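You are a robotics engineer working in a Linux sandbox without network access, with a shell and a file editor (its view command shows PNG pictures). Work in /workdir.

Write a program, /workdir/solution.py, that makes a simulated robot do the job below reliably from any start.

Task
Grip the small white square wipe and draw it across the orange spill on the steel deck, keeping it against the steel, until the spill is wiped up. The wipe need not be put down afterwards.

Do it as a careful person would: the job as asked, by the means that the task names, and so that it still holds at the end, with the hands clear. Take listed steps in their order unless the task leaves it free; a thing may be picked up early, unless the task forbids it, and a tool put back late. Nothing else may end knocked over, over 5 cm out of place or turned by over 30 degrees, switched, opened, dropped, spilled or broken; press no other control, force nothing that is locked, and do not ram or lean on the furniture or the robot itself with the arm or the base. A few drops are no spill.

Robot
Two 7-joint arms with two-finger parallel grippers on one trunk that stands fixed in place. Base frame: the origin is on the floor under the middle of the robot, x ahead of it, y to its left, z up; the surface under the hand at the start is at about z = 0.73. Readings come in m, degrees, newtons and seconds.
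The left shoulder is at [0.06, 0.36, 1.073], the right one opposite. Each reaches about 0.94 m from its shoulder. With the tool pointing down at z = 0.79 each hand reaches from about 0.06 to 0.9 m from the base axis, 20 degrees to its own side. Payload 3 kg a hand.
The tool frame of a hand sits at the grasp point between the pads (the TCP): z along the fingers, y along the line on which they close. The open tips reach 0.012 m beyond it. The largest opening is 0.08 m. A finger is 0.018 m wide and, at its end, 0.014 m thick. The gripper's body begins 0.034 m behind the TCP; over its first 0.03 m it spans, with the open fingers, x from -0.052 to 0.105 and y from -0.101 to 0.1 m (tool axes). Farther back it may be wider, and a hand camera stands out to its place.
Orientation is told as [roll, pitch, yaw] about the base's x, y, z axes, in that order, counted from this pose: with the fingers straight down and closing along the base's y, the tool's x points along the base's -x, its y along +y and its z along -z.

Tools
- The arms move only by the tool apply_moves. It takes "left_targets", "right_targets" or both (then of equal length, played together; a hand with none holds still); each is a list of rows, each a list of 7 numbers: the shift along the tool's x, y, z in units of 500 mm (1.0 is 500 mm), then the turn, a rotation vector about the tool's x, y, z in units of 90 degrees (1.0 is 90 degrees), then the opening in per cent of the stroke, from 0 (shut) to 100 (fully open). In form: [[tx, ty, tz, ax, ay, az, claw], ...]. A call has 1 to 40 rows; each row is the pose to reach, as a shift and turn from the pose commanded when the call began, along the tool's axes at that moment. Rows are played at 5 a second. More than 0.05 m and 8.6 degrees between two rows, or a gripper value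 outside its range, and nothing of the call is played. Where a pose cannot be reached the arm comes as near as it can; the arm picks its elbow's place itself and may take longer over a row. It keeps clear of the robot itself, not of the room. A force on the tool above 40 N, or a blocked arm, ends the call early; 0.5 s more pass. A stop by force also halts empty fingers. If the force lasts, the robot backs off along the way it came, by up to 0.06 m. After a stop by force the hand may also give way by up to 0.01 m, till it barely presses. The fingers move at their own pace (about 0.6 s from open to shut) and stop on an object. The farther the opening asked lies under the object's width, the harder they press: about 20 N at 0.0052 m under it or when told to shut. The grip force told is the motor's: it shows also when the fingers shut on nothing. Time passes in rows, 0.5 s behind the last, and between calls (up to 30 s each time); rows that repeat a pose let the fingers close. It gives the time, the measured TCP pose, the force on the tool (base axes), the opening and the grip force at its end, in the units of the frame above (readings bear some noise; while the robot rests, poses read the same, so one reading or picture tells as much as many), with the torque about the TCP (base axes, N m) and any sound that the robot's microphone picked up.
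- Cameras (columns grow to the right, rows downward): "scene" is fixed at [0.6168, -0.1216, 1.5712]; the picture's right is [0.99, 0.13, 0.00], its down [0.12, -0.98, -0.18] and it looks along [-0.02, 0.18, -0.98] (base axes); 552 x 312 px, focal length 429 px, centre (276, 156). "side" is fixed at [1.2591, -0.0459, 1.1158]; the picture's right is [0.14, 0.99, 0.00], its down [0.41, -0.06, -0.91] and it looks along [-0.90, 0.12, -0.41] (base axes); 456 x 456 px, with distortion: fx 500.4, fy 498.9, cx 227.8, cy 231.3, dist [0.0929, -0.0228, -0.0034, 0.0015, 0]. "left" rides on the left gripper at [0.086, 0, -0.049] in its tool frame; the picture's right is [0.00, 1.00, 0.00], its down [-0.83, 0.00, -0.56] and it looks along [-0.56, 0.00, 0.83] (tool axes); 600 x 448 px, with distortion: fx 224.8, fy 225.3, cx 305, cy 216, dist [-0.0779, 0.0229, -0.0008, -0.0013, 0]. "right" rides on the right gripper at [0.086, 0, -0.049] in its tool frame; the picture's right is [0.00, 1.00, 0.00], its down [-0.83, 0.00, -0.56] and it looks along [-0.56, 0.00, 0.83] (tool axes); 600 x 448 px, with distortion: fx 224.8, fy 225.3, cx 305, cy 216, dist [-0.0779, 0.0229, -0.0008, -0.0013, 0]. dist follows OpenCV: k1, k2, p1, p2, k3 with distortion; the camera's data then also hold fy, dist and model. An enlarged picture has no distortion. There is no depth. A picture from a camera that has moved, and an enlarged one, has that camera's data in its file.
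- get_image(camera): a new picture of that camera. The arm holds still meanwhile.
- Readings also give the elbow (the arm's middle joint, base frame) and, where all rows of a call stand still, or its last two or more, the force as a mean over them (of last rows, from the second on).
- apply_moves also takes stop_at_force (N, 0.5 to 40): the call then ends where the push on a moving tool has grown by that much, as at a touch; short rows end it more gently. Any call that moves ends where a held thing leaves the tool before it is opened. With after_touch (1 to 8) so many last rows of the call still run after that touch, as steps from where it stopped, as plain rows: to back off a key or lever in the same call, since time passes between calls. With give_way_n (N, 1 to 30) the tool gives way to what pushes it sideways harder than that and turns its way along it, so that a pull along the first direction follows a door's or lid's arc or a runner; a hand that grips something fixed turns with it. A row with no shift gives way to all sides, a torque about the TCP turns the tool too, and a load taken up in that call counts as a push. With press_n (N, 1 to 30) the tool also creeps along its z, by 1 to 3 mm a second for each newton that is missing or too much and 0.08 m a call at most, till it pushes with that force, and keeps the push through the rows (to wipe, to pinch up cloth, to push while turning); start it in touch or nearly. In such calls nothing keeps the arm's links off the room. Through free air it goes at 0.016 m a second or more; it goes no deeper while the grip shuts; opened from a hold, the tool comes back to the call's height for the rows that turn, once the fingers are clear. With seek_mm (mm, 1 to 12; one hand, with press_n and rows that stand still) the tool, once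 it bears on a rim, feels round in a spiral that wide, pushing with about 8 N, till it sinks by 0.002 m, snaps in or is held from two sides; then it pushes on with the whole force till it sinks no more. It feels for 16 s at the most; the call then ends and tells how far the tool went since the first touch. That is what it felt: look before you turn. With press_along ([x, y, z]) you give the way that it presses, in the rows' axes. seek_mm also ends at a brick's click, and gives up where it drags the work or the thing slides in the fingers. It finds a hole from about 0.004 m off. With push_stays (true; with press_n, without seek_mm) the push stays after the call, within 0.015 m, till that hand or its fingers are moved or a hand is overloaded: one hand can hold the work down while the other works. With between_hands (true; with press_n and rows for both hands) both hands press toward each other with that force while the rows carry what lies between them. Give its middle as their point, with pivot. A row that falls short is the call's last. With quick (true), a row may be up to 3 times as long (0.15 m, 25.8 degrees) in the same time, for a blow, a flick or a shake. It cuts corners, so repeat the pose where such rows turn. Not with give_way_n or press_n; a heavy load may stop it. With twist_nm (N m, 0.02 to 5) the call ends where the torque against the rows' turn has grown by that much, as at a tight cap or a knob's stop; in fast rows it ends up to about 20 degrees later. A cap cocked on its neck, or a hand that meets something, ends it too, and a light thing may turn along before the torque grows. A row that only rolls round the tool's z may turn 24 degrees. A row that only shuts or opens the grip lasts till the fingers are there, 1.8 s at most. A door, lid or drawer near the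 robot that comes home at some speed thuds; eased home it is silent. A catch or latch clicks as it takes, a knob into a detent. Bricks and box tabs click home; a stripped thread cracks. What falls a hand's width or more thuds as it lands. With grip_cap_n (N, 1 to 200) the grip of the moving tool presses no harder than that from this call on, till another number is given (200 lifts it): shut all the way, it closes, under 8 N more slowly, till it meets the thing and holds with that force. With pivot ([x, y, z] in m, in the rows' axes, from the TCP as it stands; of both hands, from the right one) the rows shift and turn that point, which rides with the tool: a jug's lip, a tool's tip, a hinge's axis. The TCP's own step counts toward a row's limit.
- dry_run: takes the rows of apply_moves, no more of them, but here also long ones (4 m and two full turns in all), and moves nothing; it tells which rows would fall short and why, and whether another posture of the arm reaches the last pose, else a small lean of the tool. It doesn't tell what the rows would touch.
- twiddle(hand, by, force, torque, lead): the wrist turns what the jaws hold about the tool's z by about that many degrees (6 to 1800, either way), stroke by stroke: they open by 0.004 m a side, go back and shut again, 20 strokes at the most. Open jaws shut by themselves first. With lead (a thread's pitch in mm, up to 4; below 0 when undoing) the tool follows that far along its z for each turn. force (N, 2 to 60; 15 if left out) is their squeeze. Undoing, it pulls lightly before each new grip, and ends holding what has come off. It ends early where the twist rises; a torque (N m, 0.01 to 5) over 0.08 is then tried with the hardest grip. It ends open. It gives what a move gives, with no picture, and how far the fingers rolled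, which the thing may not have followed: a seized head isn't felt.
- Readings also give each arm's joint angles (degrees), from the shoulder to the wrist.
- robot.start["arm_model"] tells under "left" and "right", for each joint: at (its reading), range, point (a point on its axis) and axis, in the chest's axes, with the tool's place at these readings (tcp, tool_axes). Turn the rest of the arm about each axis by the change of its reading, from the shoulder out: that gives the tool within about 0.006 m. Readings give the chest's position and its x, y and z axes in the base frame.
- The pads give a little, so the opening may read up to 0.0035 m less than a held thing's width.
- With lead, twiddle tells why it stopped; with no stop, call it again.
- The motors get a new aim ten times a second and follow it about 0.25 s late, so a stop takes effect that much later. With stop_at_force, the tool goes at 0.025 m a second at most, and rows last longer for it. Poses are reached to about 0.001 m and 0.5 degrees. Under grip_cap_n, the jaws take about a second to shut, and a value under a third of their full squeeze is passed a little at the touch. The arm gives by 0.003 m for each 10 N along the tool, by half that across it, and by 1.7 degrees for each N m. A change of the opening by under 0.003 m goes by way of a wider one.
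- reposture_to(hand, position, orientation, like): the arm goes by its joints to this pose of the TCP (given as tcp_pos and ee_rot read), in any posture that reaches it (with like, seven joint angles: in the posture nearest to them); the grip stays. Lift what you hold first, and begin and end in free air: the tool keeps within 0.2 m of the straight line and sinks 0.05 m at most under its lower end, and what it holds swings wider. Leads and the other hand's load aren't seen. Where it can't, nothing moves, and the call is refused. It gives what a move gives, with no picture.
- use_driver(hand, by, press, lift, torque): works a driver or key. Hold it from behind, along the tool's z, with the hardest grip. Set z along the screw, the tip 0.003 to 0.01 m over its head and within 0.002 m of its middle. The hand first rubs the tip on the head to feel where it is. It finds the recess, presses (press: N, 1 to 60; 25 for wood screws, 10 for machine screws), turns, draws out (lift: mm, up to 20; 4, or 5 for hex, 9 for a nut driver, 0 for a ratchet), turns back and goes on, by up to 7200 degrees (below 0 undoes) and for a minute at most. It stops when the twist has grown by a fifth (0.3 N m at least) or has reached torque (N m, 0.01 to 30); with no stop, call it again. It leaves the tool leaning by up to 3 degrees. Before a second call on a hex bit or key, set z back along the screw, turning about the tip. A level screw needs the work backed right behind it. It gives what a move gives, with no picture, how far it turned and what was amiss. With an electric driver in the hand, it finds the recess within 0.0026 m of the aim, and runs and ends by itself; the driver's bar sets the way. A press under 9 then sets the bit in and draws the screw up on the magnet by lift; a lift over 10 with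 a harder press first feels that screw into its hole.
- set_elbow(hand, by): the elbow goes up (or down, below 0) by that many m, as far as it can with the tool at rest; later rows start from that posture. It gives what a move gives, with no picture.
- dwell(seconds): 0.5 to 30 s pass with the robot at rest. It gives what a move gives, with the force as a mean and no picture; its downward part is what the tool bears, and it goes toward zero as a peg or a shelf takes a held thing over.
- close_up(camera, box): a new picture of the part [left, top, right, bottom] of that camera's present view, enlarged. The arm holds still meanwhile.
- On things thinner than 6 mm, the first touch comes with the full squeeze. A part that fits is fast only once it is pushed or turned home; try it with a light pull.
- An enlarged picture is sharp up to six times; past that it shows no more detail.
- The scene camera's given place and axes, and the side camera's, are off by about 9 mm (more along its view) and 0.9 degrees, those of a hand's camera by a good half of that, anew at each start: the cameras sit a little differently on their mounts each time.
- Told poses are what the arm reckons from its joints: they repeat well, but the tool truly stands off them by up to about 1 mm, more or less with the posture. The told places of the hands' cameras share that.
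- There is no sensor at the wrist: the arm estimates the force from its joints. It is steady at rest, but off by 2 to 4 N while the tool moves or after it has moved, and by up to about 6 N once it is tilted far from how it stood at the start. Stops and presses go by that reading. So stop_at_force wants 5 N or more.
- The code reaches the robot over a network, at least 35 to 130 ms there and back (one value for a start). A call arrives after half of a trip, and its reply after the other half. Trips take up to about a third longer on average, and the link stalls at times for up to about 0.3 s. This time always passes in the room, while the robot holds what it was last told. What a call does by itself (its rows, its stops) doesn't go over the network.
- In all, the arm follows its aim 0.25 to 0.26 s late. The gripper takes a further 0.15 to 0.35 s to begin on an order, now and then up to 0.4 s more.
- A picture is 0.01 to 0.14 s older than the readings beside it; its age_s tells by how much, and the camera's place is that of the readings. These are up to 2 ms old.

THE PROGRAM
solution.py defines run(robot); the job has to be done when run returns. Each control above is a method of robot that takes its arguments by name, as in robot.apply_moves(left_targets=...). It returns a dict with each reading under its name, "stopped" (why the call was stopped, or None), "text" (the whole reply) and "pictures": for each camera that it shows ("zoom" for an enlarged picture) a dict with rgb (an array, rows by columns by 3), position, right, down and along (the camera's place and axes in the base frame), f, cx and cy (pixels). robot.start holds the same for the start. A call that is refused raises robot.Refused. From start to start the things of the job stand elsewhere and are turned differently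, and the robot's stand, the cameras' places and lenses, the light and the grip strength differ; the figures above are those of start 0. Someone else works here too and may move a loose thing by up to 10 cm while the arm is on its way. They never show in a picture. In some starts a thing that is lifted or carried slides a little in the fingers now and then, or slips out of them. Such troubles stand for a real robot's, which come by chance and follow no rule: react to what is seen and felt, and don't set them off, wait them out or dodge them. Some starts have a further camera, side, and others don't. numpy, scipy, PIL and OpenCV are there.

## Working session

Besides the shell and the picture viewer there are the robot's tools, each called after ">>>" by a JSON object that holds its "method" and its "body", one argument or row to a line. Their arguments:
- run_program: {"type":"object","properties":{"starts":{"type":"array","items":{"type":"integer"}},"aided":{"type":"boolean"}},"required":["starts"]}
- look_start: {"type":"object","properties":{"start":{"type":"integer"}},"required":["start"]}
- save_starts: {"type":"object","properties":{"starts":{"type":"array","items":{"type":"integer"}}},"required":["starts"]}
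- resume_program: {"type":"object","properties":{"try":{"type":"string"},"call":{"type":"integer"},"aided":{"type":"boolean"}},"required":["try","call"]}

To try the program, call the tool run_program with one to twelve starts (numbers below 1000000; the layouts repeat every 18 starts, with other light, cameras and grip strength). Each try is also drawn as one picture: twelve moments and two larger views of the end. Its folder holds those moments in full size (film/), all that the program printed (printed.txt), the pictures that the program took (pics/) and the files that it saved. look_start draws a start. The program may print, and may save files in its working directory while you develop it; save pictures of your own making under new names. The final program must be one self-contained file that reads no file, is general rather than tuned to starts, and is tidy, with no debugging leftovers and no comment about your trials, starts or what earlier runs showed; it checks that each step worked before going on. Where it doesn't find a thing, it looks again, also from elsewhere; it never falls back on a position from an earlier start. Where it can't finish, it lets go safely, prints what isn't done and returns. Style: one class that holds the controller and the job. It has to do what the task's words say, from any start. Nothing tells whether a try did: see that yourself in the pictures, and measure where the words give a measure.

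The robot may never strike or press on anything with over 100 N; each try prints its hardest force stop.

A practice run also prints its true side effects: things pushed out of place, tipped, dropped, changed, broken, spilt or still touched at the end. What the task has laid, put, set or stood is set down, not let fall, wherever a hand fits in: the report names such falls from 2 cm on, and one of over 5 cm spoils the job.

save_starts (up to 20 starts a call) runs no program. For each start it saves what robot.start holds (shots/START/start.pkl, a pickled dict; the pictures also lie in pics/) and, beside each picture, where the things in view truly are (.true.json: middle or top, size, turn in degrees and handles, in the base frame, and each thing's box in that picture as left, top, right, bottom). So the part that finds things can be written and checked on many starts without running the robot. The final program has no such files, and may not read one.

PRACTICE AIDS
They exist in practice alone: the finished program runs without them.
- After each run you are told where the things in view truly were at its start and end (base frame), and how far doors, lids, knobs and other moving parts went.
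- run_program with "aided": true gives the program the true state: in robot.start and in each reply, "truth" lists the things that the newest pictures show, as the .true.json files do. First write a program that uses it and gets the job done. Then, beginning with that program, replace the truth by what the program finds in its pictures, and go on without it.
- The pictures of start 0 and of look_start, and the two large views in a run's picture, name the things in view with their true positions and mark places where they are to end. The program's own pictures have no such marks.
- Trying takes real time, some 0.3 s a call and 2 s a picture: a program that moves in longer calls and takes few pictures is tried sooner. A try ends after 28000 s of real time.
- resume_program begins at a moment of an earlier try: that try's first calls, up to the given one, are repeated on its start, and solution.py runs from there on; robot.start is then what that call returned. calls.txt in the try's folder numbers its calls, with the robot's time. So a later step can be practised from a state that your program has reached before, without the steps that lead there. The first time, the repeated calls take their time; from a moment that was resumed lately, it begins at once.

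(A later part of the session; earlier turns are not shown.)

View /workdir/view/all_side.png

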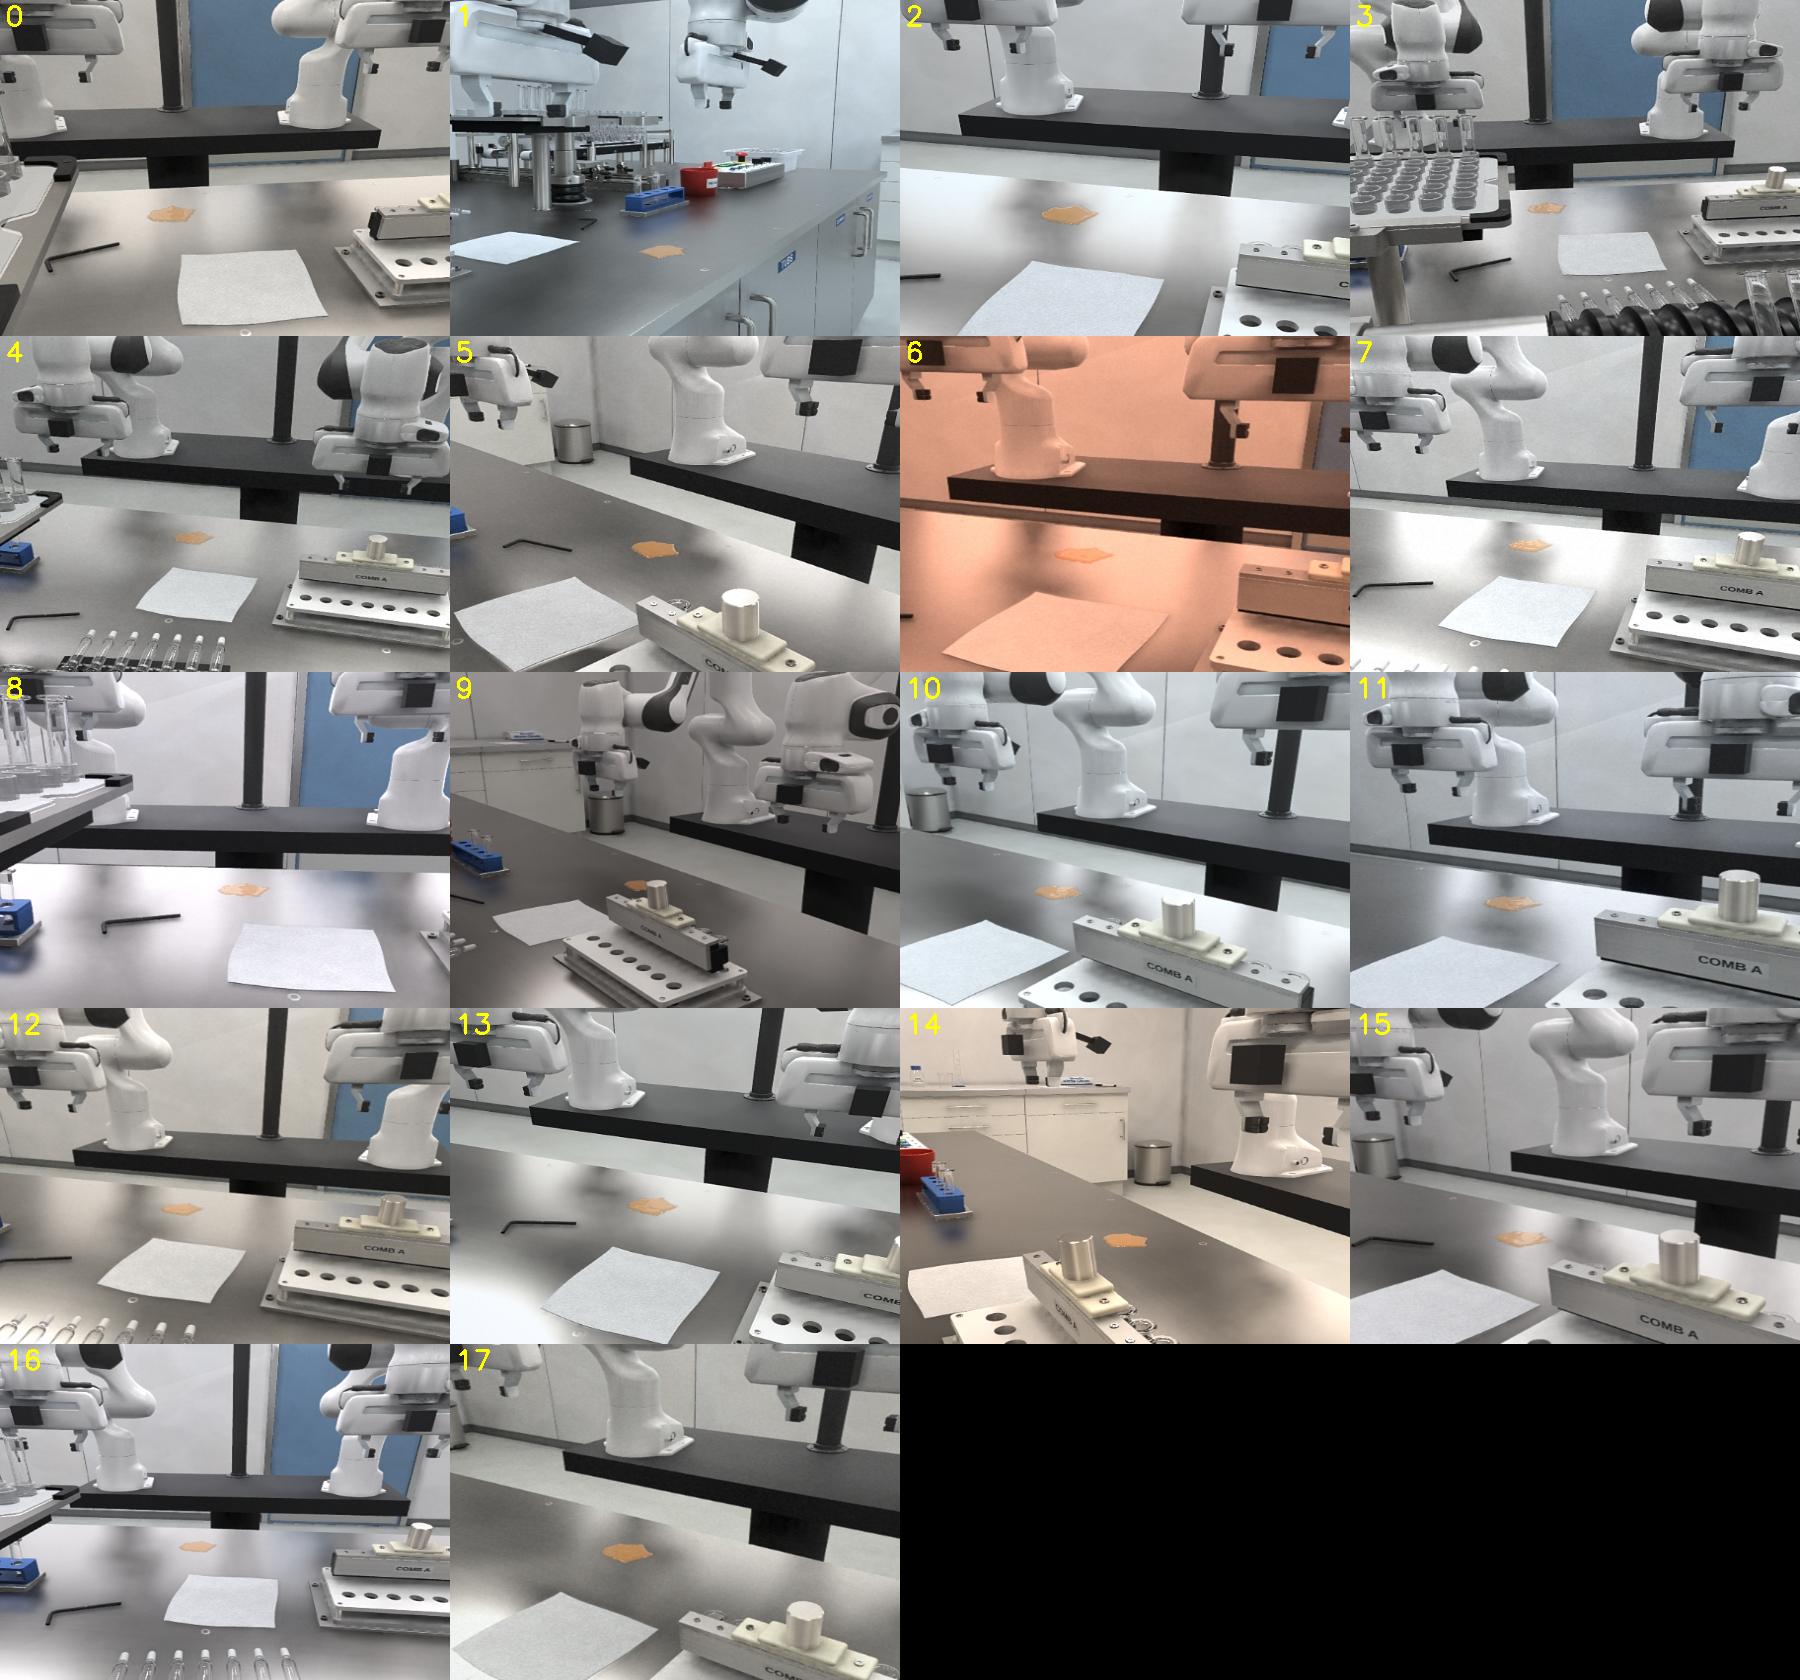

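View /workdir/view/all_left.png

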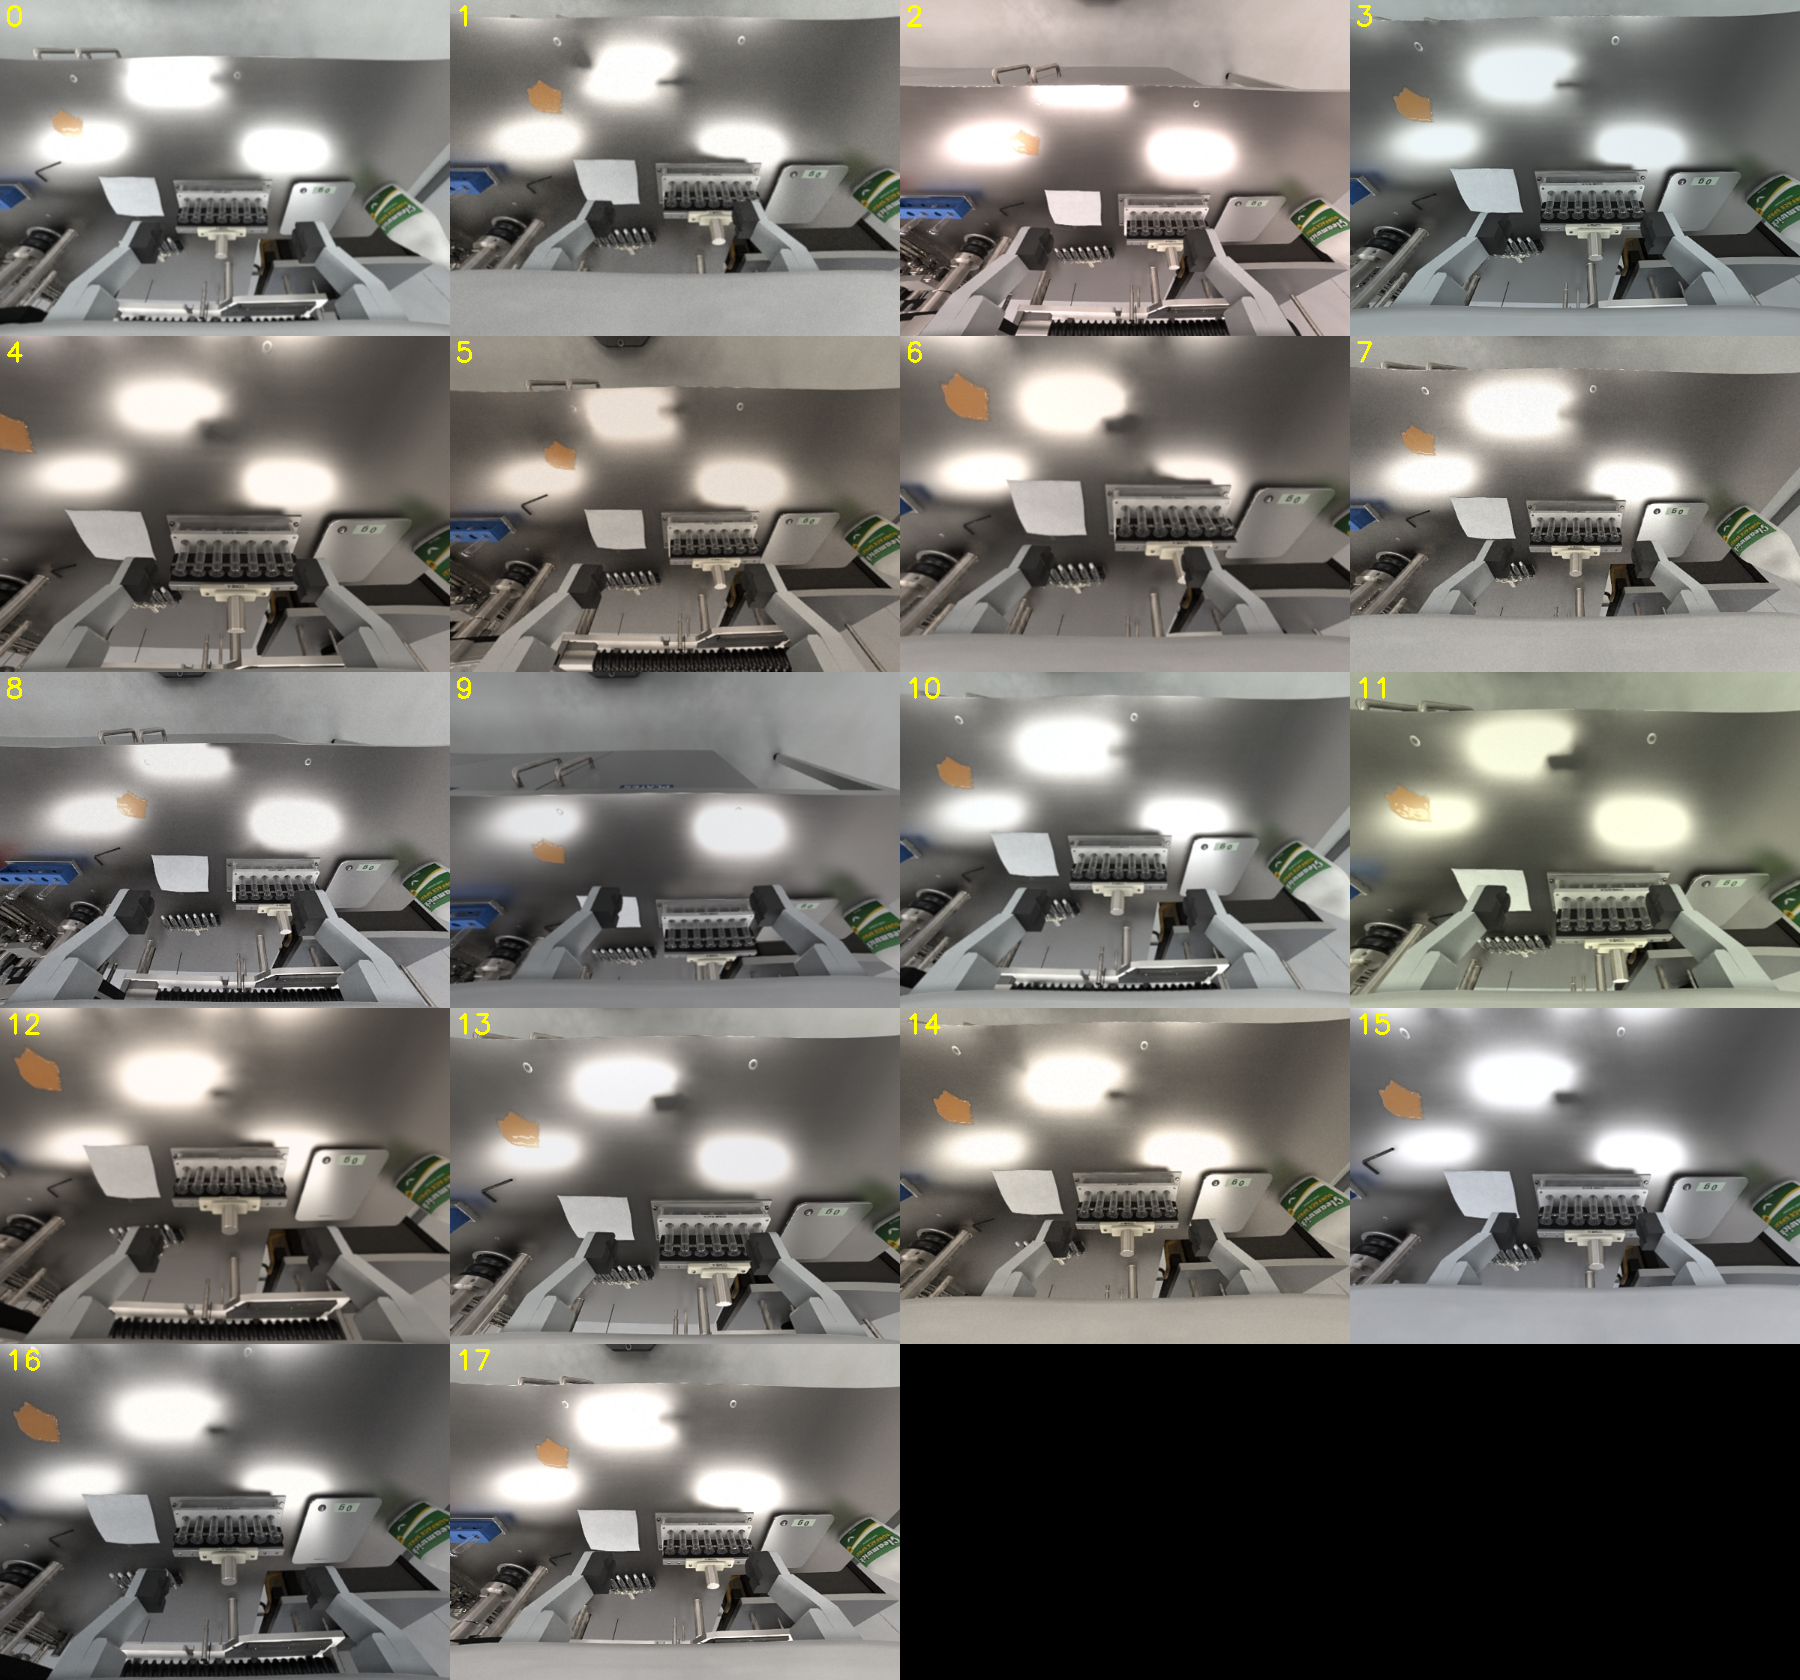

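```bash
cd /workdir; cat > base.py <<'EOF'
import numpy as np, cv2
from scipy.spatial.transform import Rotation as Rot
R0=np.diag([-1.,1.,-1.])
def ori(roll=0,pitch=0,yaw=0): return Rot.from_euler('xyz',[roll,pitch,yaw],degrees=True).as_matrix()@R0
class C:
    def __init__(s,robot,hand):
        s.r=robot; s.h=hand; s.last=robot.start; s.claw=100*min(1,robot.start[hand+'_width']/0.08) if robot.start[hand+'_width']>0.01 else 0
    def pose(s):
        return np.array(s.last[s.h+'_tcp_pos']),ori(*s.last[s.h+'_ee_rot'])
    def rows(s,pts,R=None,step=0.03,claw=None):
        p0,Ra=s.pose()
        if R is None: R=Ra
        if claw is not None: s.claw=claw
        rv=Rot.from_matrix(Ra.T@R).as_rotvec(degrees=True)
        out=[];prev=p0
        for k,p in enumerate(pts):
            p=np.array(p,float)
            n=max(1,int(np.ceil(np.linalg.norm(p-prev)/step)))
            if k==0: n=max(n,int(np.ceil(np.linalg.norm(rv)/7)))
            for i in range(1,n+1):
                q=prev+(p-prev)*i/n
                out.append([*(Ra.T@(q-p0)/0.5),*(rv*(i/n if k==0 else 1)/90),s.claw])
            prev=p
        return [[float(x) for x in r] for r in out]
    def go(s,pts,R=None,step=0.03,claw=None,tag='',**kw):
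        rows=s.rows(pts,R,step,claw)
        s.last=s.r.apply_moves(**{s.h+'_targets':rows},**kw)
        s.show(tag,len(rows)); return s.last
    def show(s,tag,n=0):
        l=s.last;h=s.h
        print(tag,n,'t',l['time_s'],l[h+'_tcp_pos'],l[h+'_ee_rot'],'F',l[h+'_force'],'w',l[h+'_width'],l[h+'_gripper_force'],'stop',l['stopped'],list(l.get('pictures',{})))
def ground(pic,uv,z=0.73):
    uv=np.atleast_2d(np.array(uv,float))
    K=np.array([[pic['f'],0,pic['cx']],[0,pic.get('fy',pic['f']),pic['cy']],[0,0,1]])
    n=cv2.undistortPoints(uv[:,None,:],K,np.array(pic.get('dist',np.zeros(5)),float))[:,0]
    d=n[:,:1]*pic['right']+n[:,1:]*pic['down']+pic['along']
    return pic['position']+d*((z-pic['position'][2])/d[:,2:])
def spill(pic):
    im=cv2.GaussianBlur(pic['rgb'],(3,3),0); hsv=cv2.cvtColor(im,cv2.COLOR_RGB2HSV)
    m=((hsv[...,0]>8)&(hsv[...,0]<22)&(hsv[...,1]>70)&(hsv[...,2]>120)).astype(np.uint8)
    n,lab,st,ce=cv2.connectedComponentsWithStats(m)
    k=1+np.argmax(st[1:,4]); v,u=np.nonzero(lab==k)
    return ground(pic,np.c_[u,v]),st[k]
EOF
cat > exp1.py <<'EOF'
def run(robot):
    c=C(robot,'left')
    print(robot.start.keys())
    w=[t for t in (robot.start['truth']['things'] if isinstance(robot.start['truth'],dict) else robot.start['truth']) if 'wipe' in t['name']][0]
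    W=np.array(w['centre'])
    P,st=spill(robot.start['pictures']['scene']); S=P.mean(0); print('spill',S,P.min(0),P.max(0))
    box=[int(st[0]-25),int(st[1]-15),int(st[0]+st[2]+25),int(st[1]+st[3]+15)]
    robot.close_up(camera='scene',box=box)
    R=ori()
    p,_=c.pose()
    print(robot.dry_run(left_targets=c.rows([[0.825,-0.013,0.745]],R,step=0.05))['text'])
    r=c.go([[W[0]-0.05,W[1],p[2]],[W[0],W[1],0.85]],R,claw=70,tag='over')
    print(r['text']); print(r.keys())
    robot.get_image(camera='left')
    c.go([[W[0],W[1],0.76]],R,tag='low')
    r=c.go([[W[0],W[1],0.73]],R,step=0.003,stop_at_force=6,tag='touch'); print(r['text'])
    p,_=c.pose()
    r=c.go([p]*5,press_n=6,tag='press'); print(r['text'])
    p,_=c.pose()
    r=c.go([p]*8,press_n=6,claw=0,tag='pinch'); print(r['text'])
    robot.get_image(camera='left'); robot.get_image(camera='side')
    p,_=c.pose(); z=p[2]
    r=c.go([p+[0,0,0.1]],R,step=0.02,tag='lift'); print(r['text'])
    robot.get_image(camera='left'); robot.get_image(camera='side')
    c.go([[S[0]+0.06,S[1],z+0.1],[S[0]+0.06,S[1],z+0.015]],R,tag='to')
    c.go([[S[0]+0.06,S[1],z-0.01]],R,step=0.003,stop_at_force=6,tag='touch')
    robot.get_image(camera='left'); robot.get_image(camera='side')
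    p,_=c.pose()
    r=c.go([[S[0]-0.05,S[1],p[2]]],step=0.01,press_n=6,tag='wipe'); print(r['text'])
    robot.get_image(camera='left'); robot.get_image(camera='side')
    p,_=c.pose()
    c.go([p+[0,0,0.12],p+[0,0.2,0.15]],R,tag='away')
    robot.close_up(camera='scene',box=box)
    robot.get_image(camera='left'); robot.get_image(camera='side')
EOF
cat base.py exp1.py > solution.py
```

```text
(no output)
```

>>> {"method": "run_program", "body": {
  "starts": [12],
  "aided": true
}}

```text
start 12: the program ran to its end; ended at 25 s after 24 calls; force stops 0; side effects: wipe is still touched; picture: runs/002_start12/film.png
truly, at the start (base frame, m): lint-free wipe middle [0.725, 0.037, 0.731], its own corners [[0.652, 0.116, 0.731], [0.648, -0.031, 0.732], [0.795, -0.039, 0.731], [0.799, 0.108, 0.731]], 100% lying open; pipette comb middle [0.7, 0.29, 0.815], turned -90.0 degrees; glass tube middle [0.7, -0.286, 0.788], turned -90.0 degrees; glass tube middle [0.7, -0.358, 0.788], turned -90.0 degrees; blue tube stand middle [0.7, -0.36, 0.755], turned -90.0 degrees; glass tube middle [0.853, -0.233, 1.01], turned -90.0 degrees; glass tube middle [0.853, -0.261, 1.01], turned -90.0 degrees; glass tube middle [0.853, -0.205, 1.01], turned -90.0 degrees; glass tube middle [0.853, -0.29, 1.01], turned -90.0 degrees; glass tube middle [0.853, -0.176, 1.01], turned -90.0 degrees; glass tube middle [0.853, -0.318, 1.01], turned -90.0 degrees; glass tube middle [0.853, -0.148, 1.01], turned -90.0 degrees; hex key middle [0.771, -0.15, 0.732], turned -70.0 degrees; digital scale tare button middle [0.679, 0.495, 0.749], slid to -0.0 (shut 0.0, open 0.002); glass tube middle [0.855, -0.4, 0.955], turned -90.0 degrees; glass tube middle [0.855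, -0.428, 0.955], turned -90.0 degrees
truly, at the end (base frame, m): lint-free wipe middle [0.474, 0.177, 0.861], its own corners [[0.45, 0.208, 0.825], [0.429, 0.169, 0.813], [0.542, 0.167, 0.859], [0.49, 0.182, 0.822]], 24% lying open; glass tube middle [0.7, -0.286, 0.788], turned -90.0 degrees; glass tube middle [0.7, -0.358, 0.788], turned -90.0 degrees; pipette comb middle [0.7, 0.29, 0.815], turned -90.0 degrees; blue tube stand middle [0.7, -0.36, 0.755], turned -90.0 degrees; glass tube middle [0.853, -0.233, 1.01], turned -90.0 degrees; glass tube middle [0.853, -0.261, 1.01], turned -90.0 degrees; glass tube middle [0.853, -0.205, 1.01], turned -90.0 degrees; glass tube middle [0.853, -0.29, 1.01], turned -90.0 degrees; glass tube middle [0.853, -0.176, 1.01], turned -90.0 degrees; glass tube middle [0.853, -0.318, 1.01], turned -90.0 degrees; glass tube middle [0.853, -0.148, 1.01], turned -90.0 degrees; hex key middle [0.771, -0.15, 0.732], turned -70.0 degrees; glass tube middle [0.855, -0.4, 0.955], turned -90.0 degrees; glass tube middle [0.855, -0.428, 0.955], turned -90.0 degrees; glass tube middle [0.886, -0.4, 0.955], turned -90.0 degrees
truly, parts that move: digital scale tare button slides from 0 (shut) to 2 (open) mm: -0 at the start, -0 to -0 on the way, -0 at the end
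.39]
right_torque: [0.0, 0.01, -0.13]
right_width: 0.08
right_gripper_force: 0.0
right_joint angles: [6.2, -0.6, 7.0, 134.6, 0.1, 46.0, 13.2]
right_elbow: [0.1369, -0.3409, 1.3898]
left joints allow a turn about the tool's z of: [260.0, -100.0]
chest position: [-0.0, -0.0001, 1.073]
chest axes: [[1.0, 0.0, 0.0001], [0.0, 1.0, 0.0], [-0.0001, 0.0, 1.0]]
lift 5 t 14.4 [0.725, 0.0366, 0.8412] [0.6, 0.0, 0.0] F [1.4, -1.8, -0.3] w 0.0025 31.1 stop None []
time_s: 14.4
left_tcp_pos: [0.725, 0.0366, 0.8412]
left_ee_rot: [0.6, 0.0, 0.0]
left_force: [1.4, -1.8, -0.3]
left_torque: [0.32, 0.18, -0.09]
left_width: 0.0025
left_gripper_force: 31.1
left_joint angles: [21.3, 50.3, 6.5, 76.6, -6.8, 53.7, 29.5]
left_elbow: [0.3322, 0.2439, 1.2122]
right_tcp_pos: [0.5476, -0.2455, 0.9751]
right_ee_rot: [0.0, 0.0, 0.0]
right_force: [0.6, 0.4, 0.1]
right_torque: [-0.16, 0.11, -0.06]
right_width: 0.08
right_gripper_force: 0.1
right_joint angles: [6.2, -0.6, 7.0, 134.6, 0.1, 46.0, 13.2]
right_elbow: [0.1369, -0.3409, 1.3898]
left joints allow a turn about the tool's z of: [260.0, -110.0]
chest position: [0.0002, -0.0001, 1.073]
chest axes: [[1.0, 0.0, -0.0001], [0.0, 1.0, 0.0], [0.0001, 0.0, 1.0]]
to 9 t 16.9 [0.5795, -0.0268, 0.7603] [-0.2, 0.0, 0.0] F [-0.1, -1.4, 0.4] w 0.0025 31.1 stop None []
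touch 9 t 18.9 [0.5795, -0.0261, 0.7452] [-0.2, 0.0, 0.0] F [-0.2, -0.7, 0.8] w 0.0025 30.8 stop stopped in row 8 (left hand): the force on the tool changed by as much as was asked; the commanded pose now lies on the row's line, as far along as the tool got []
wipe 12 t 22.0 [0.4691, -0.0273, 0.7444] [-0.2, -0.1, -0.1] F [0.2, -0.5, 5.3] w 0.0025 31.0 stop None []
time_s: 22.0
left_tcp_pos: [0.4691, -0.0273, 0.7444]
left_ee_rot: [-0.2, -0.1, -0.1]
left_force: [0.2, -0.5, 5.3]
left_torque: [0.39, -0.2, -0.25]
left_width: 0.0025
left_gripper_force: 31.0
left_joint angles: [36.4, 36.9, 6.0, 121.3, -9.4, 22.0, 49.9]
left_elbow: [0.2601, 0.201, 1.2758]
right_tcp_pos: [0.5475, -0.2454, 0.9752]
right_ee_rot: [0.0, 0.0, 0.0]
right_force: [0.4, 0.7, -0.1]
right_torque: [0.0, 0.04, 0.01]
right_width: 0.08
right_gripper_force: 0.0
right_joint angles: [6.2, -0.5, 7.0, 134.6, 0.1, 46.0, 13.2]
right_elbow: [0.1369, -0.3409, 1.3898]
left joints allow a turn about the tool's z of: [290.0, -110.0]
chest position: [0.0001, -0.0001, 1.073]
chest axes: [[1.0, 0.0, 0.0], [0.0, 1.0, 0.0], [0.0, 0.0, 1.0]]
away 11 t 24.8 [0.4675, 0.1735, 0.8928] [0.0, 0.2, 0.0] F [0.2, -0.8, 0.7] w 0.0025 31.2 stop None []
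```

View /workdir/runs/002_start12/film.png

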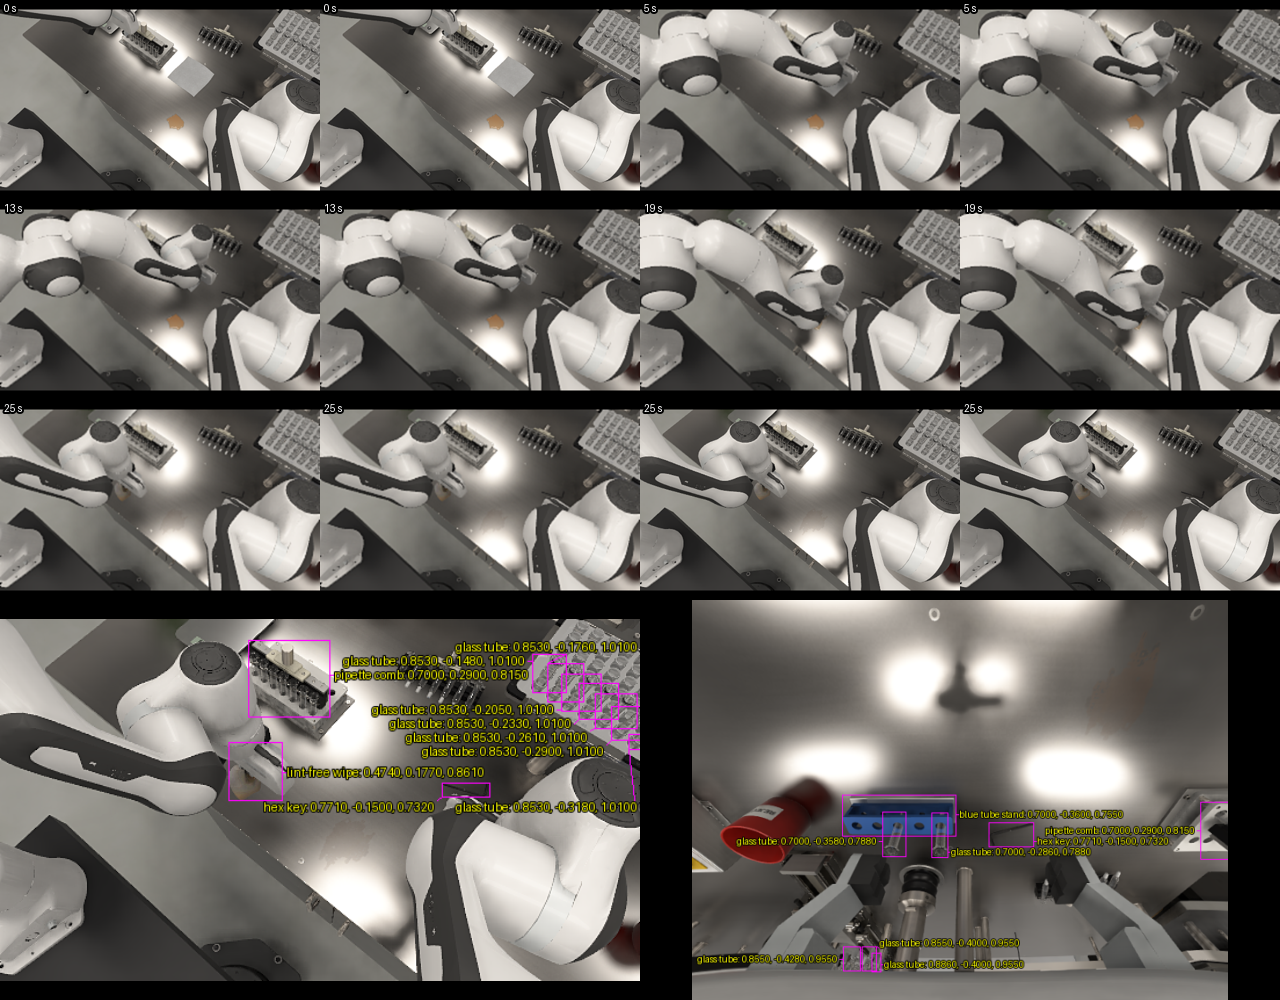

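```bash
cd /workdir/runs/002_start12; ls . pics film; cat calls.txt; grep -v -E '^(right_|chest|left_joint|left_elbow)' printed.txt | head -90
```

```text
.:
calls.txt
film
film.png
pics
printed.txt
solution.py

film:
00_0s.png
01_0s.png
02_5s.png
03_5s.png
04_13s.png
05_13s.png
06_19s.png
07_19s.png
08_25s.png
09_25s.png
10_25s.png
11_25s.png

pics:
000_left.json
000_left.png
000_right.json
000_right.png
000_scene.json
000_scene.png
000_side.json
000_side.png
001_zoom.json
001_zoom.png
004_left.json
004_left.png
011_left.json
011_left.png
012_side.json
012_side.png
014_left.json
014_left.png
015_side.json
015_side.png
019_left.json
019_left.png
020_side.json
020_side.png
022_left.json
022_left.png
023_side.json
023_side.png
026_zoom.json
026_zoom.png
027_left.json
027_left.png
028_side.json
028_side.png
1 0.1 s close_up
2 0.1 s dry_run
3 4.0 s apply_moves
4 4.1 s get_image
5 5.2 s apply_moves
6 7.5 s apply_moves
7 9.0 s apply_moves
8 12.7 s apply_moves
9 12.8 s get_image
10 12.8 s get_image
11 14.4 s apply_moves
12 14.4 s get_image
13 14.5 s get_image
14 16.9 s apply_moves
15 18.9 s apply_moves
16 19.0 s get_image
17 19.0 s get_image
18 22.0 s apply_moves
19 22.0 s get_image
20 22.1 s get_image
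21 24.8 s apply_moves
22 24.9 s close_up
23 24.9 s get_image
24 25.0 s get_image
dict_keys(['stopped', 'text', 'time_s', 'left_tcp_pos', 'left_ee_rot', 'left_force', 'left_torque', 'left_width', 'left_gripper_force', 'left_joint angles', 'left_elbow', 'right_tcp_pos', 'right_ee_rot', 'right_force', 'right_torque', 'right_width', 'right_gripper_force', 'right_joint angles', 'right_elbow', 'chest position', 'chest axes', 'truth', 'pictures', 'arm_model'])
spill [ 0.5189795  -0.02621532  0.73      ] [ 0.48624158 -0.06066037  0.73      ] [0.5477813  0.00903302 0.73      ]
left hand would fall short: row 9, 10 (row 9: the arm is stretched; short by 0.018 m and 0.0 degrees; no clear posture reaches the last pose from here)
over 16 t 4.0 [0.7247, 0.0365, 0.8498] [0.1, 0.0, 0.0] F [-1.2, 1.2, 1.1] w 0.0561 0.1 stop None []
time_s: 4.0
left_tcp_pos: [0.7247, 0.0365, 0.8498]
left_ee_rot: [0.1, 0.0, 0.0]
left_force: [-1.2, 1.2, 1.1]
left_torque: [-0.04, -0.13, -0.1]
left_width: 0.0561
left_gripper_force: 0.1
left joints allow a turn about the tool's z of: [260.0, -110.0]
dict_keys(['stopped', 'text', 'time_s', 'left_tcp_pos', 'left_ee_rot', 'left_force', 'left_torque', 'left_width', 'left_gripper_force', 'left_joint angles', 'left_elbow', 'right_tcp_pos', 'right_ee_rot', 'right_force', 'right_torque', 'right_width', 'right_gripper_force', 'right_joint angles', 'right_elbow', "left joints allow a turn about the tool's z of", 'chest position', 'chest axes', 'truth', 'pictures'])
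low 3 t 5.2 [0.7258, 0.0373, 0.7601] [0.1, 0.1, 0.0] F [0.4, -0.6, 0.6] w 0.0561 0.0 stop None []
touch 11 t 7.5 [0.7255, 0.0369, 0.744] [0.1, 0.0, 0.0] F [0.2, -0.6, 1.3] w 0.0561 0.1 stop stopped in row 8 (left hand): the force on the tool changed by as much as was asked; the commanded pose now lies on the row's line, as far along as the tool got []
time_s: 7.5
left_tcp_pos: [0.7255, 0.0369, 0.744]
left_ee_rot: [0.1, 0.0, 0.0]
left_force: [0.2, -0.6, 1.3]
left_torque: [0.24, -0.08, -0.18]
left_width: 0.0561
left_gripper_force: 0.1
left joints allow a turn about the tool's z of: [260.0, -100.0]
stopped in row 8 (left hand): the force on the tool changed by as much as was asked; the commanded pose now lies on the row's line, as far along as the tool got
press 5 t 9.0 [0.726, 0.0367, 0.7438] [0.0, -0.1, 0.0] F [-0.4, 0.2, 6.0] w 0.0561 0.1 stop None []
time_s: 9.0
left_tcp_pos: [0.726, 0.0367, 0.7438]
left_ee_rot: [0.0, -0.1, 0.0]
left_force: [-0.4, 0.2, 6.0]
left_mean force: [-0.25, -0.05, 5.12]
left_torque: [0.1, 0.04, -0.14]
left_width: 0.0561
left_gripper_force: 0.1
left joints allow a turn about the tool's z of: [260.0, -100.0]
pinch 8 t 12.7 [0.7254, 0.0373, 0.744] [-0.5, -0.1, 0.0] F [1.0, -1.3, 4.8] w 0.0025 30.5 stop None []
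time_s: 12.7
left_tcp_pos: [0.7254, 0.0373, 0.744]
left_ee_rot: [-0.5, -0.1, 0.0]
left_force: [1.0, -1.3, 4.8]
left_mean force: [0.67, -0.4, 5.79]
left_torque: [0.02, 0.12, -0.12]
left_width: 0.0025
left_gripper_force: 30.5
left joints allow a turn about the tool's z of: [260.0, -100.0]
lift 5 t 14.4 [0.725, 0.0366, 0.8412] [0.6, 0.0, 0.0] F [1.4, -1.8, -0.3] w 0.0025 31.1 stop None []
time_s: 14.4
left_tcp_pos: [0.725, 0.0366, 0.8412]
left_ee_rot: [0.6, 0.0, 0.0]
left_force: [1.4, -1.8, -0.3]
left_torque: [0.32, 0.18, -0.09]
left_width: 0.0025
left_gripper_force: 31.1
left joints allow a turn about the tool's z of: [260.0, -110.0]
to 9 t 16.9 [0.5795, -0.0268, 0.7603] [-0.2, 0.0, 0.0] F [-0.1, -1.4, 0.4] w 0.0025 31.1 stop None []
touch 9 t 18.9 [0.5795, -0.0261, 0.7452] [-0.2, 0.0, 0.0] F [-0.2, -0.7, 0.8] w 0.0025 30.8 stop stopped in row 8 (left hand): the force on the tool changed by as much as was asked; the commanded pose now lies on the row's line, as far along as the tool got []
wipe 12 t 22.0 [0.4691, -0.0273, 0.7444] [-0.2, -0.1, -0.1] F [0.2, -0.5, 5.3] w 0.0025 31.0 stop None []
time_s: 22.0
left_tcp_pos: [0.4691, -0.0273, 0.7444]
left_ee_rot: [-0.2, -0.1, -0.1]
left_force: [0.2, -0.5, 5.3]
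left_torque: [0.39, -0.2, -0.25]
left_width: 0.0025
left_gripper_force: 31.0
left joints allow a turn about the tool's z of: [290.0, -110.0]
away 11 t 24.8 [0.4675, 0.1735, 0.8928] [0.0, 0.2, 0.0] F [0.2, -0.8, 0.7] w 0.0025 31.2 stop None []
```

```bash
cd /workdir; cat > mont.py <<'EOF'
import sys,cv2,numpy as np,os
def mont(files,out,n=3,W=600,H=448):
    ims=[]
    for f in files:
        im=cv2.imread(f) if isinstance(f,str) else f
        s=min(W/im.shape[1],H/im.shape[0]); im=cv2.resize(im,None,fx=s,fy=s,interpolation=cv2.INTER_AREA if s<1 else cv2.INTER_CUBIC)
        c=np.zeros((H,W,3),np.uint8); c[:im.shape[0],:im.shape[1]]=im[:H,:W]
        if isinstance(f,str): cv2.putText(c,f.split('/')[-3][-12:]+' '+os.path.basename(f)[:-4] if f.count('/')>=2 else f,(4,16),0,0.5,(0,255,255),1)
        ims.append(c)
    while len(ims)%n: ims.append(ims[0]*0)
    cv2.imwrite(out,np.vstack([np.hstack(ims[j:j+n]) for j in range(0,len(ims),n)]))
if __name__=='__main__':
    mont(sys.argv[5:],sys.argv[1],int(sys.argv[2]),int(sys.argv[3]),int(sys.argv[4]))
EOF
python3 mont.py view/m.png 4 480 380 $(ls runs/002_start12/pics/*.png | grep -v 000_); cat runs/002_start12/pics/001_zoom.json; python3 -c "
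import cv2;print(cv2.imread('runs/002_start12/pics/001_zoom.png').shape)"
```

```text
{"position": [0.2884, -0.1343, 1.5816], "right": [0.6361, -0.7716, 0.0], "down": [-0.7158, -0.5901, -0.3735], "along": [0.2882, 0.2376, -0.9276], "f": 2026.1, "cx": 128.2, "cy": -49.3, "age_s": 0.024}(312, 552, 3)
```

View /workdir/view/m.png

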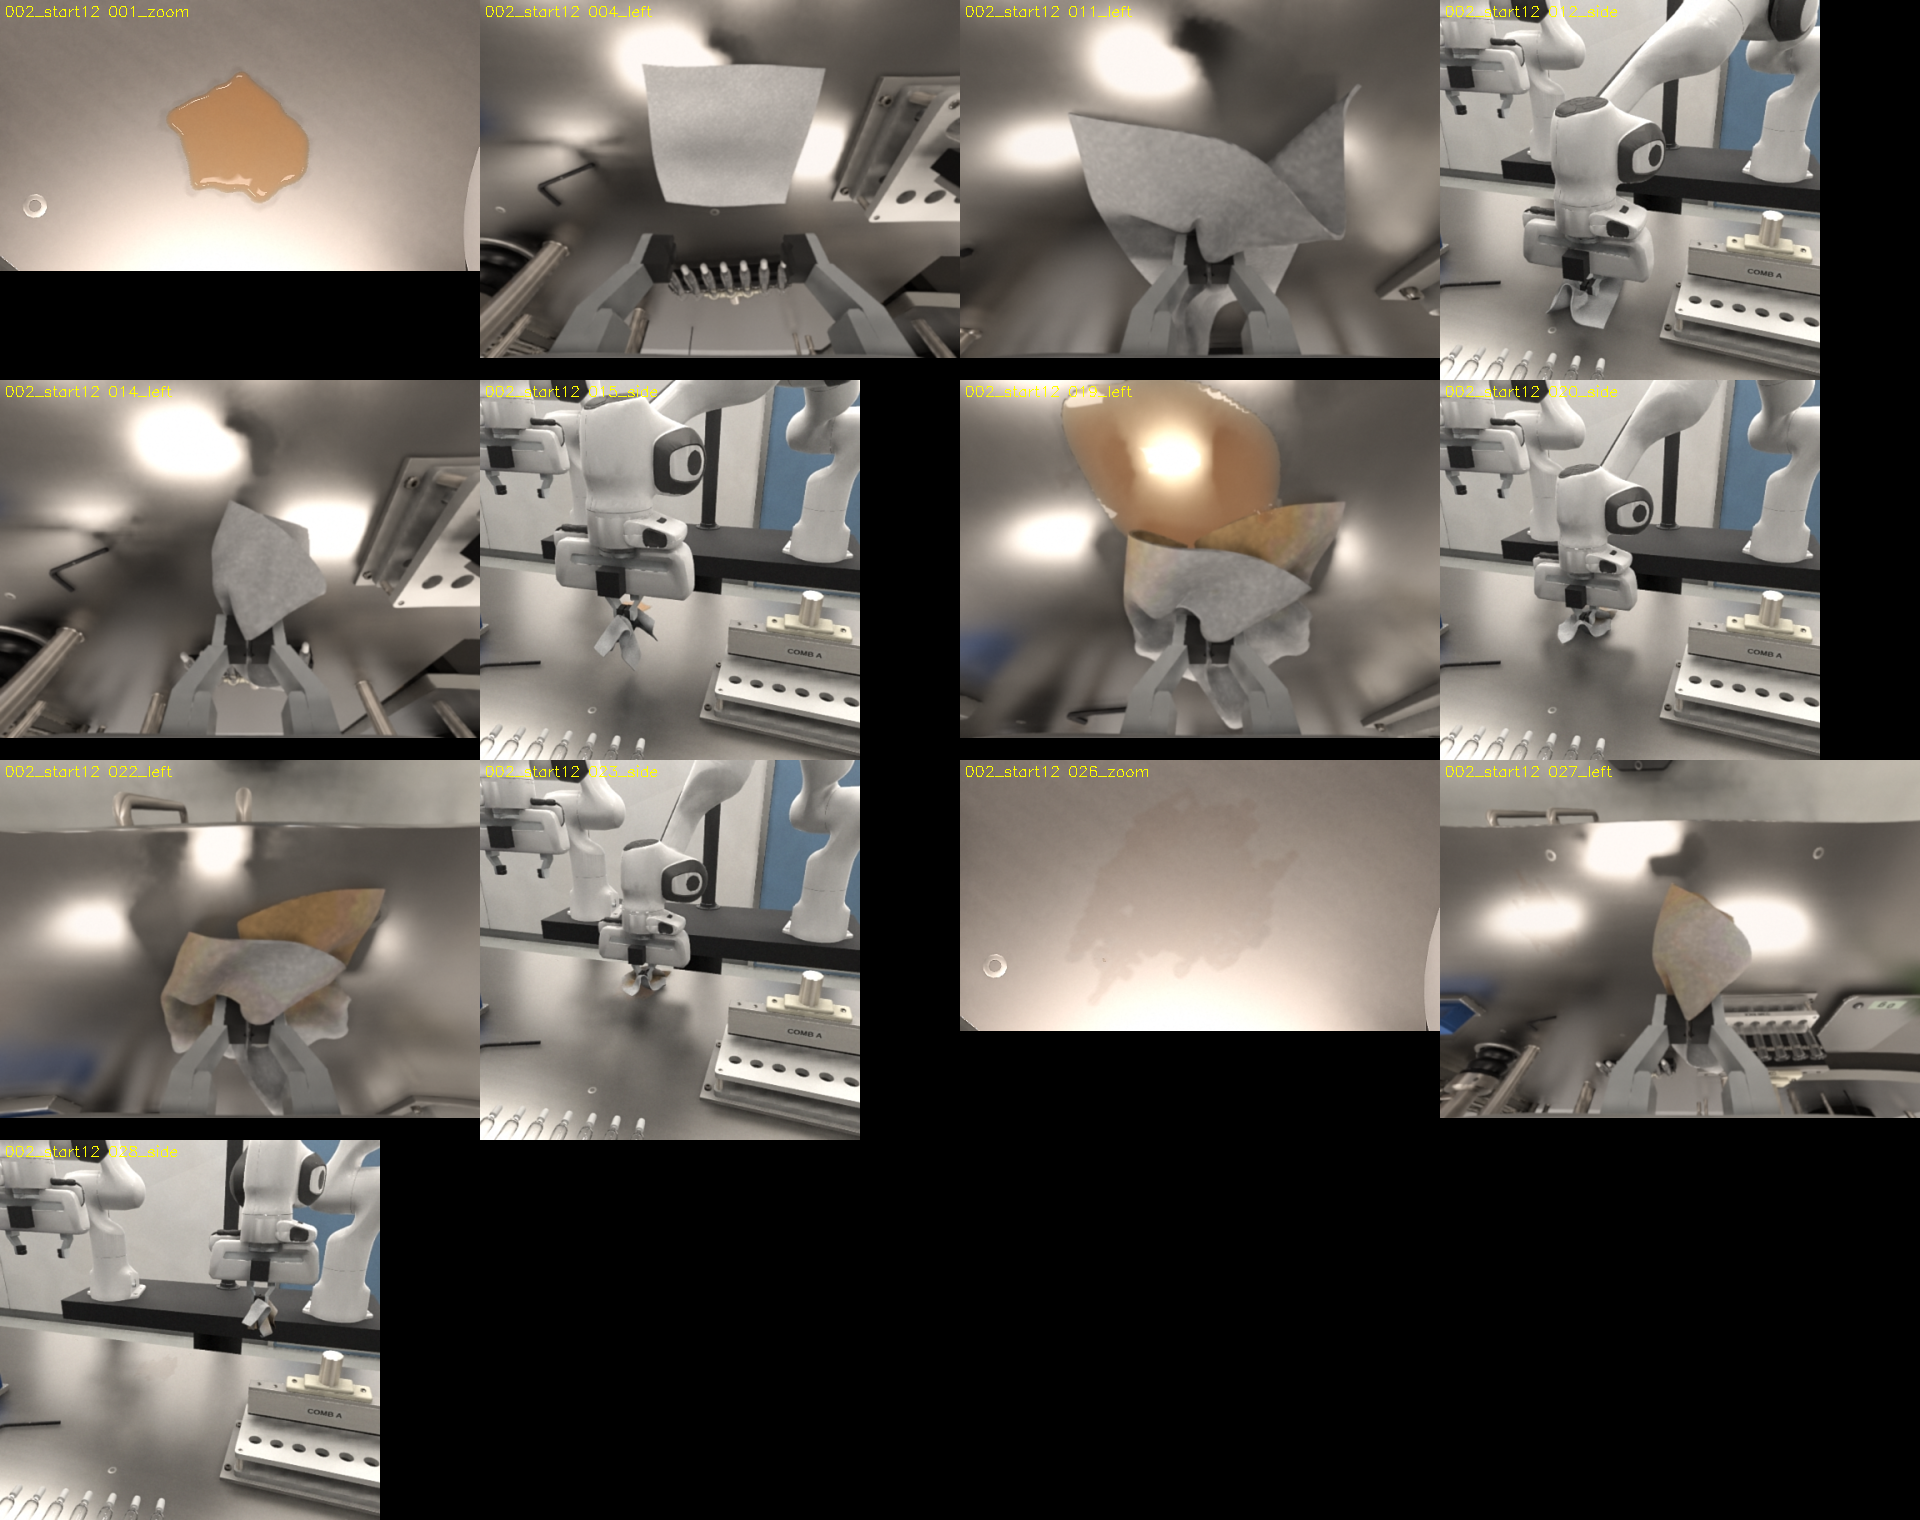

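```bash
cd /workdir; cat > exp2.py <<'EOF'
def run(robot):
    c=C(robot,'left')
    S=np.array([0.519,-0.026,0.73]); z=0.744; R=ori()
    box=[303-62,194-35,303+62,194+35]
    def look():
        robot.close_up(camera='scene',box=box); robot.get_image(camera='right')
    look()
    robot.dwell(seconds=20); look()
    for k in range(3):
        c.go([[S[0]+0.06,S[1]+0.04,z+0.1],[S[0]+0.06,S[1]+0.04,z+0.012]],R,tag='to')
        c.go([[S[0]+0.06,S[1]+0.04,z-0.01]],R,step=0.003,stop_at_force=6,tag='touch')
        p,_=c.pose(); zz=p[2]
        pts=[]
        for j,y in enumerate([0.04,0.013,-0.013,-0.04]):
            xs=[0.06,-0.06] if j%2==0 else [-0.06,0.06]
            pts+=[[S[0]+x,S[1]+y,zz] for x in xs]
        c.go(pts,R,step=0.02,press_n=6,tag='wipe')
        p,_=c.pose()
        c.go([p+[0,0,0.12],[0.47,0.18,0.89]],R,tag='away')
        look(); robot.get_image(camera='left')
    c.go([[0.68,0.037,0.89],[0.72,0.037,0.76]],R,tag='back')
    c.go([[0.72,0.037,0.73]],R,step=0.003,stop_at_force=6,tag='touch')
    p,_=c.pose()
    c.go([p+[0,0,0.002]]*4,R,claw=70,tag='open')
    c.go([p+[0,0,0.12],[0.55,0.2,0.95]],R,tag='away')
    look(); robot.get_image(camera='left');robot.get_image(camera='scene')
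EOF
cat base.py exp2.py > solution.py
```

```text
(no output)
```

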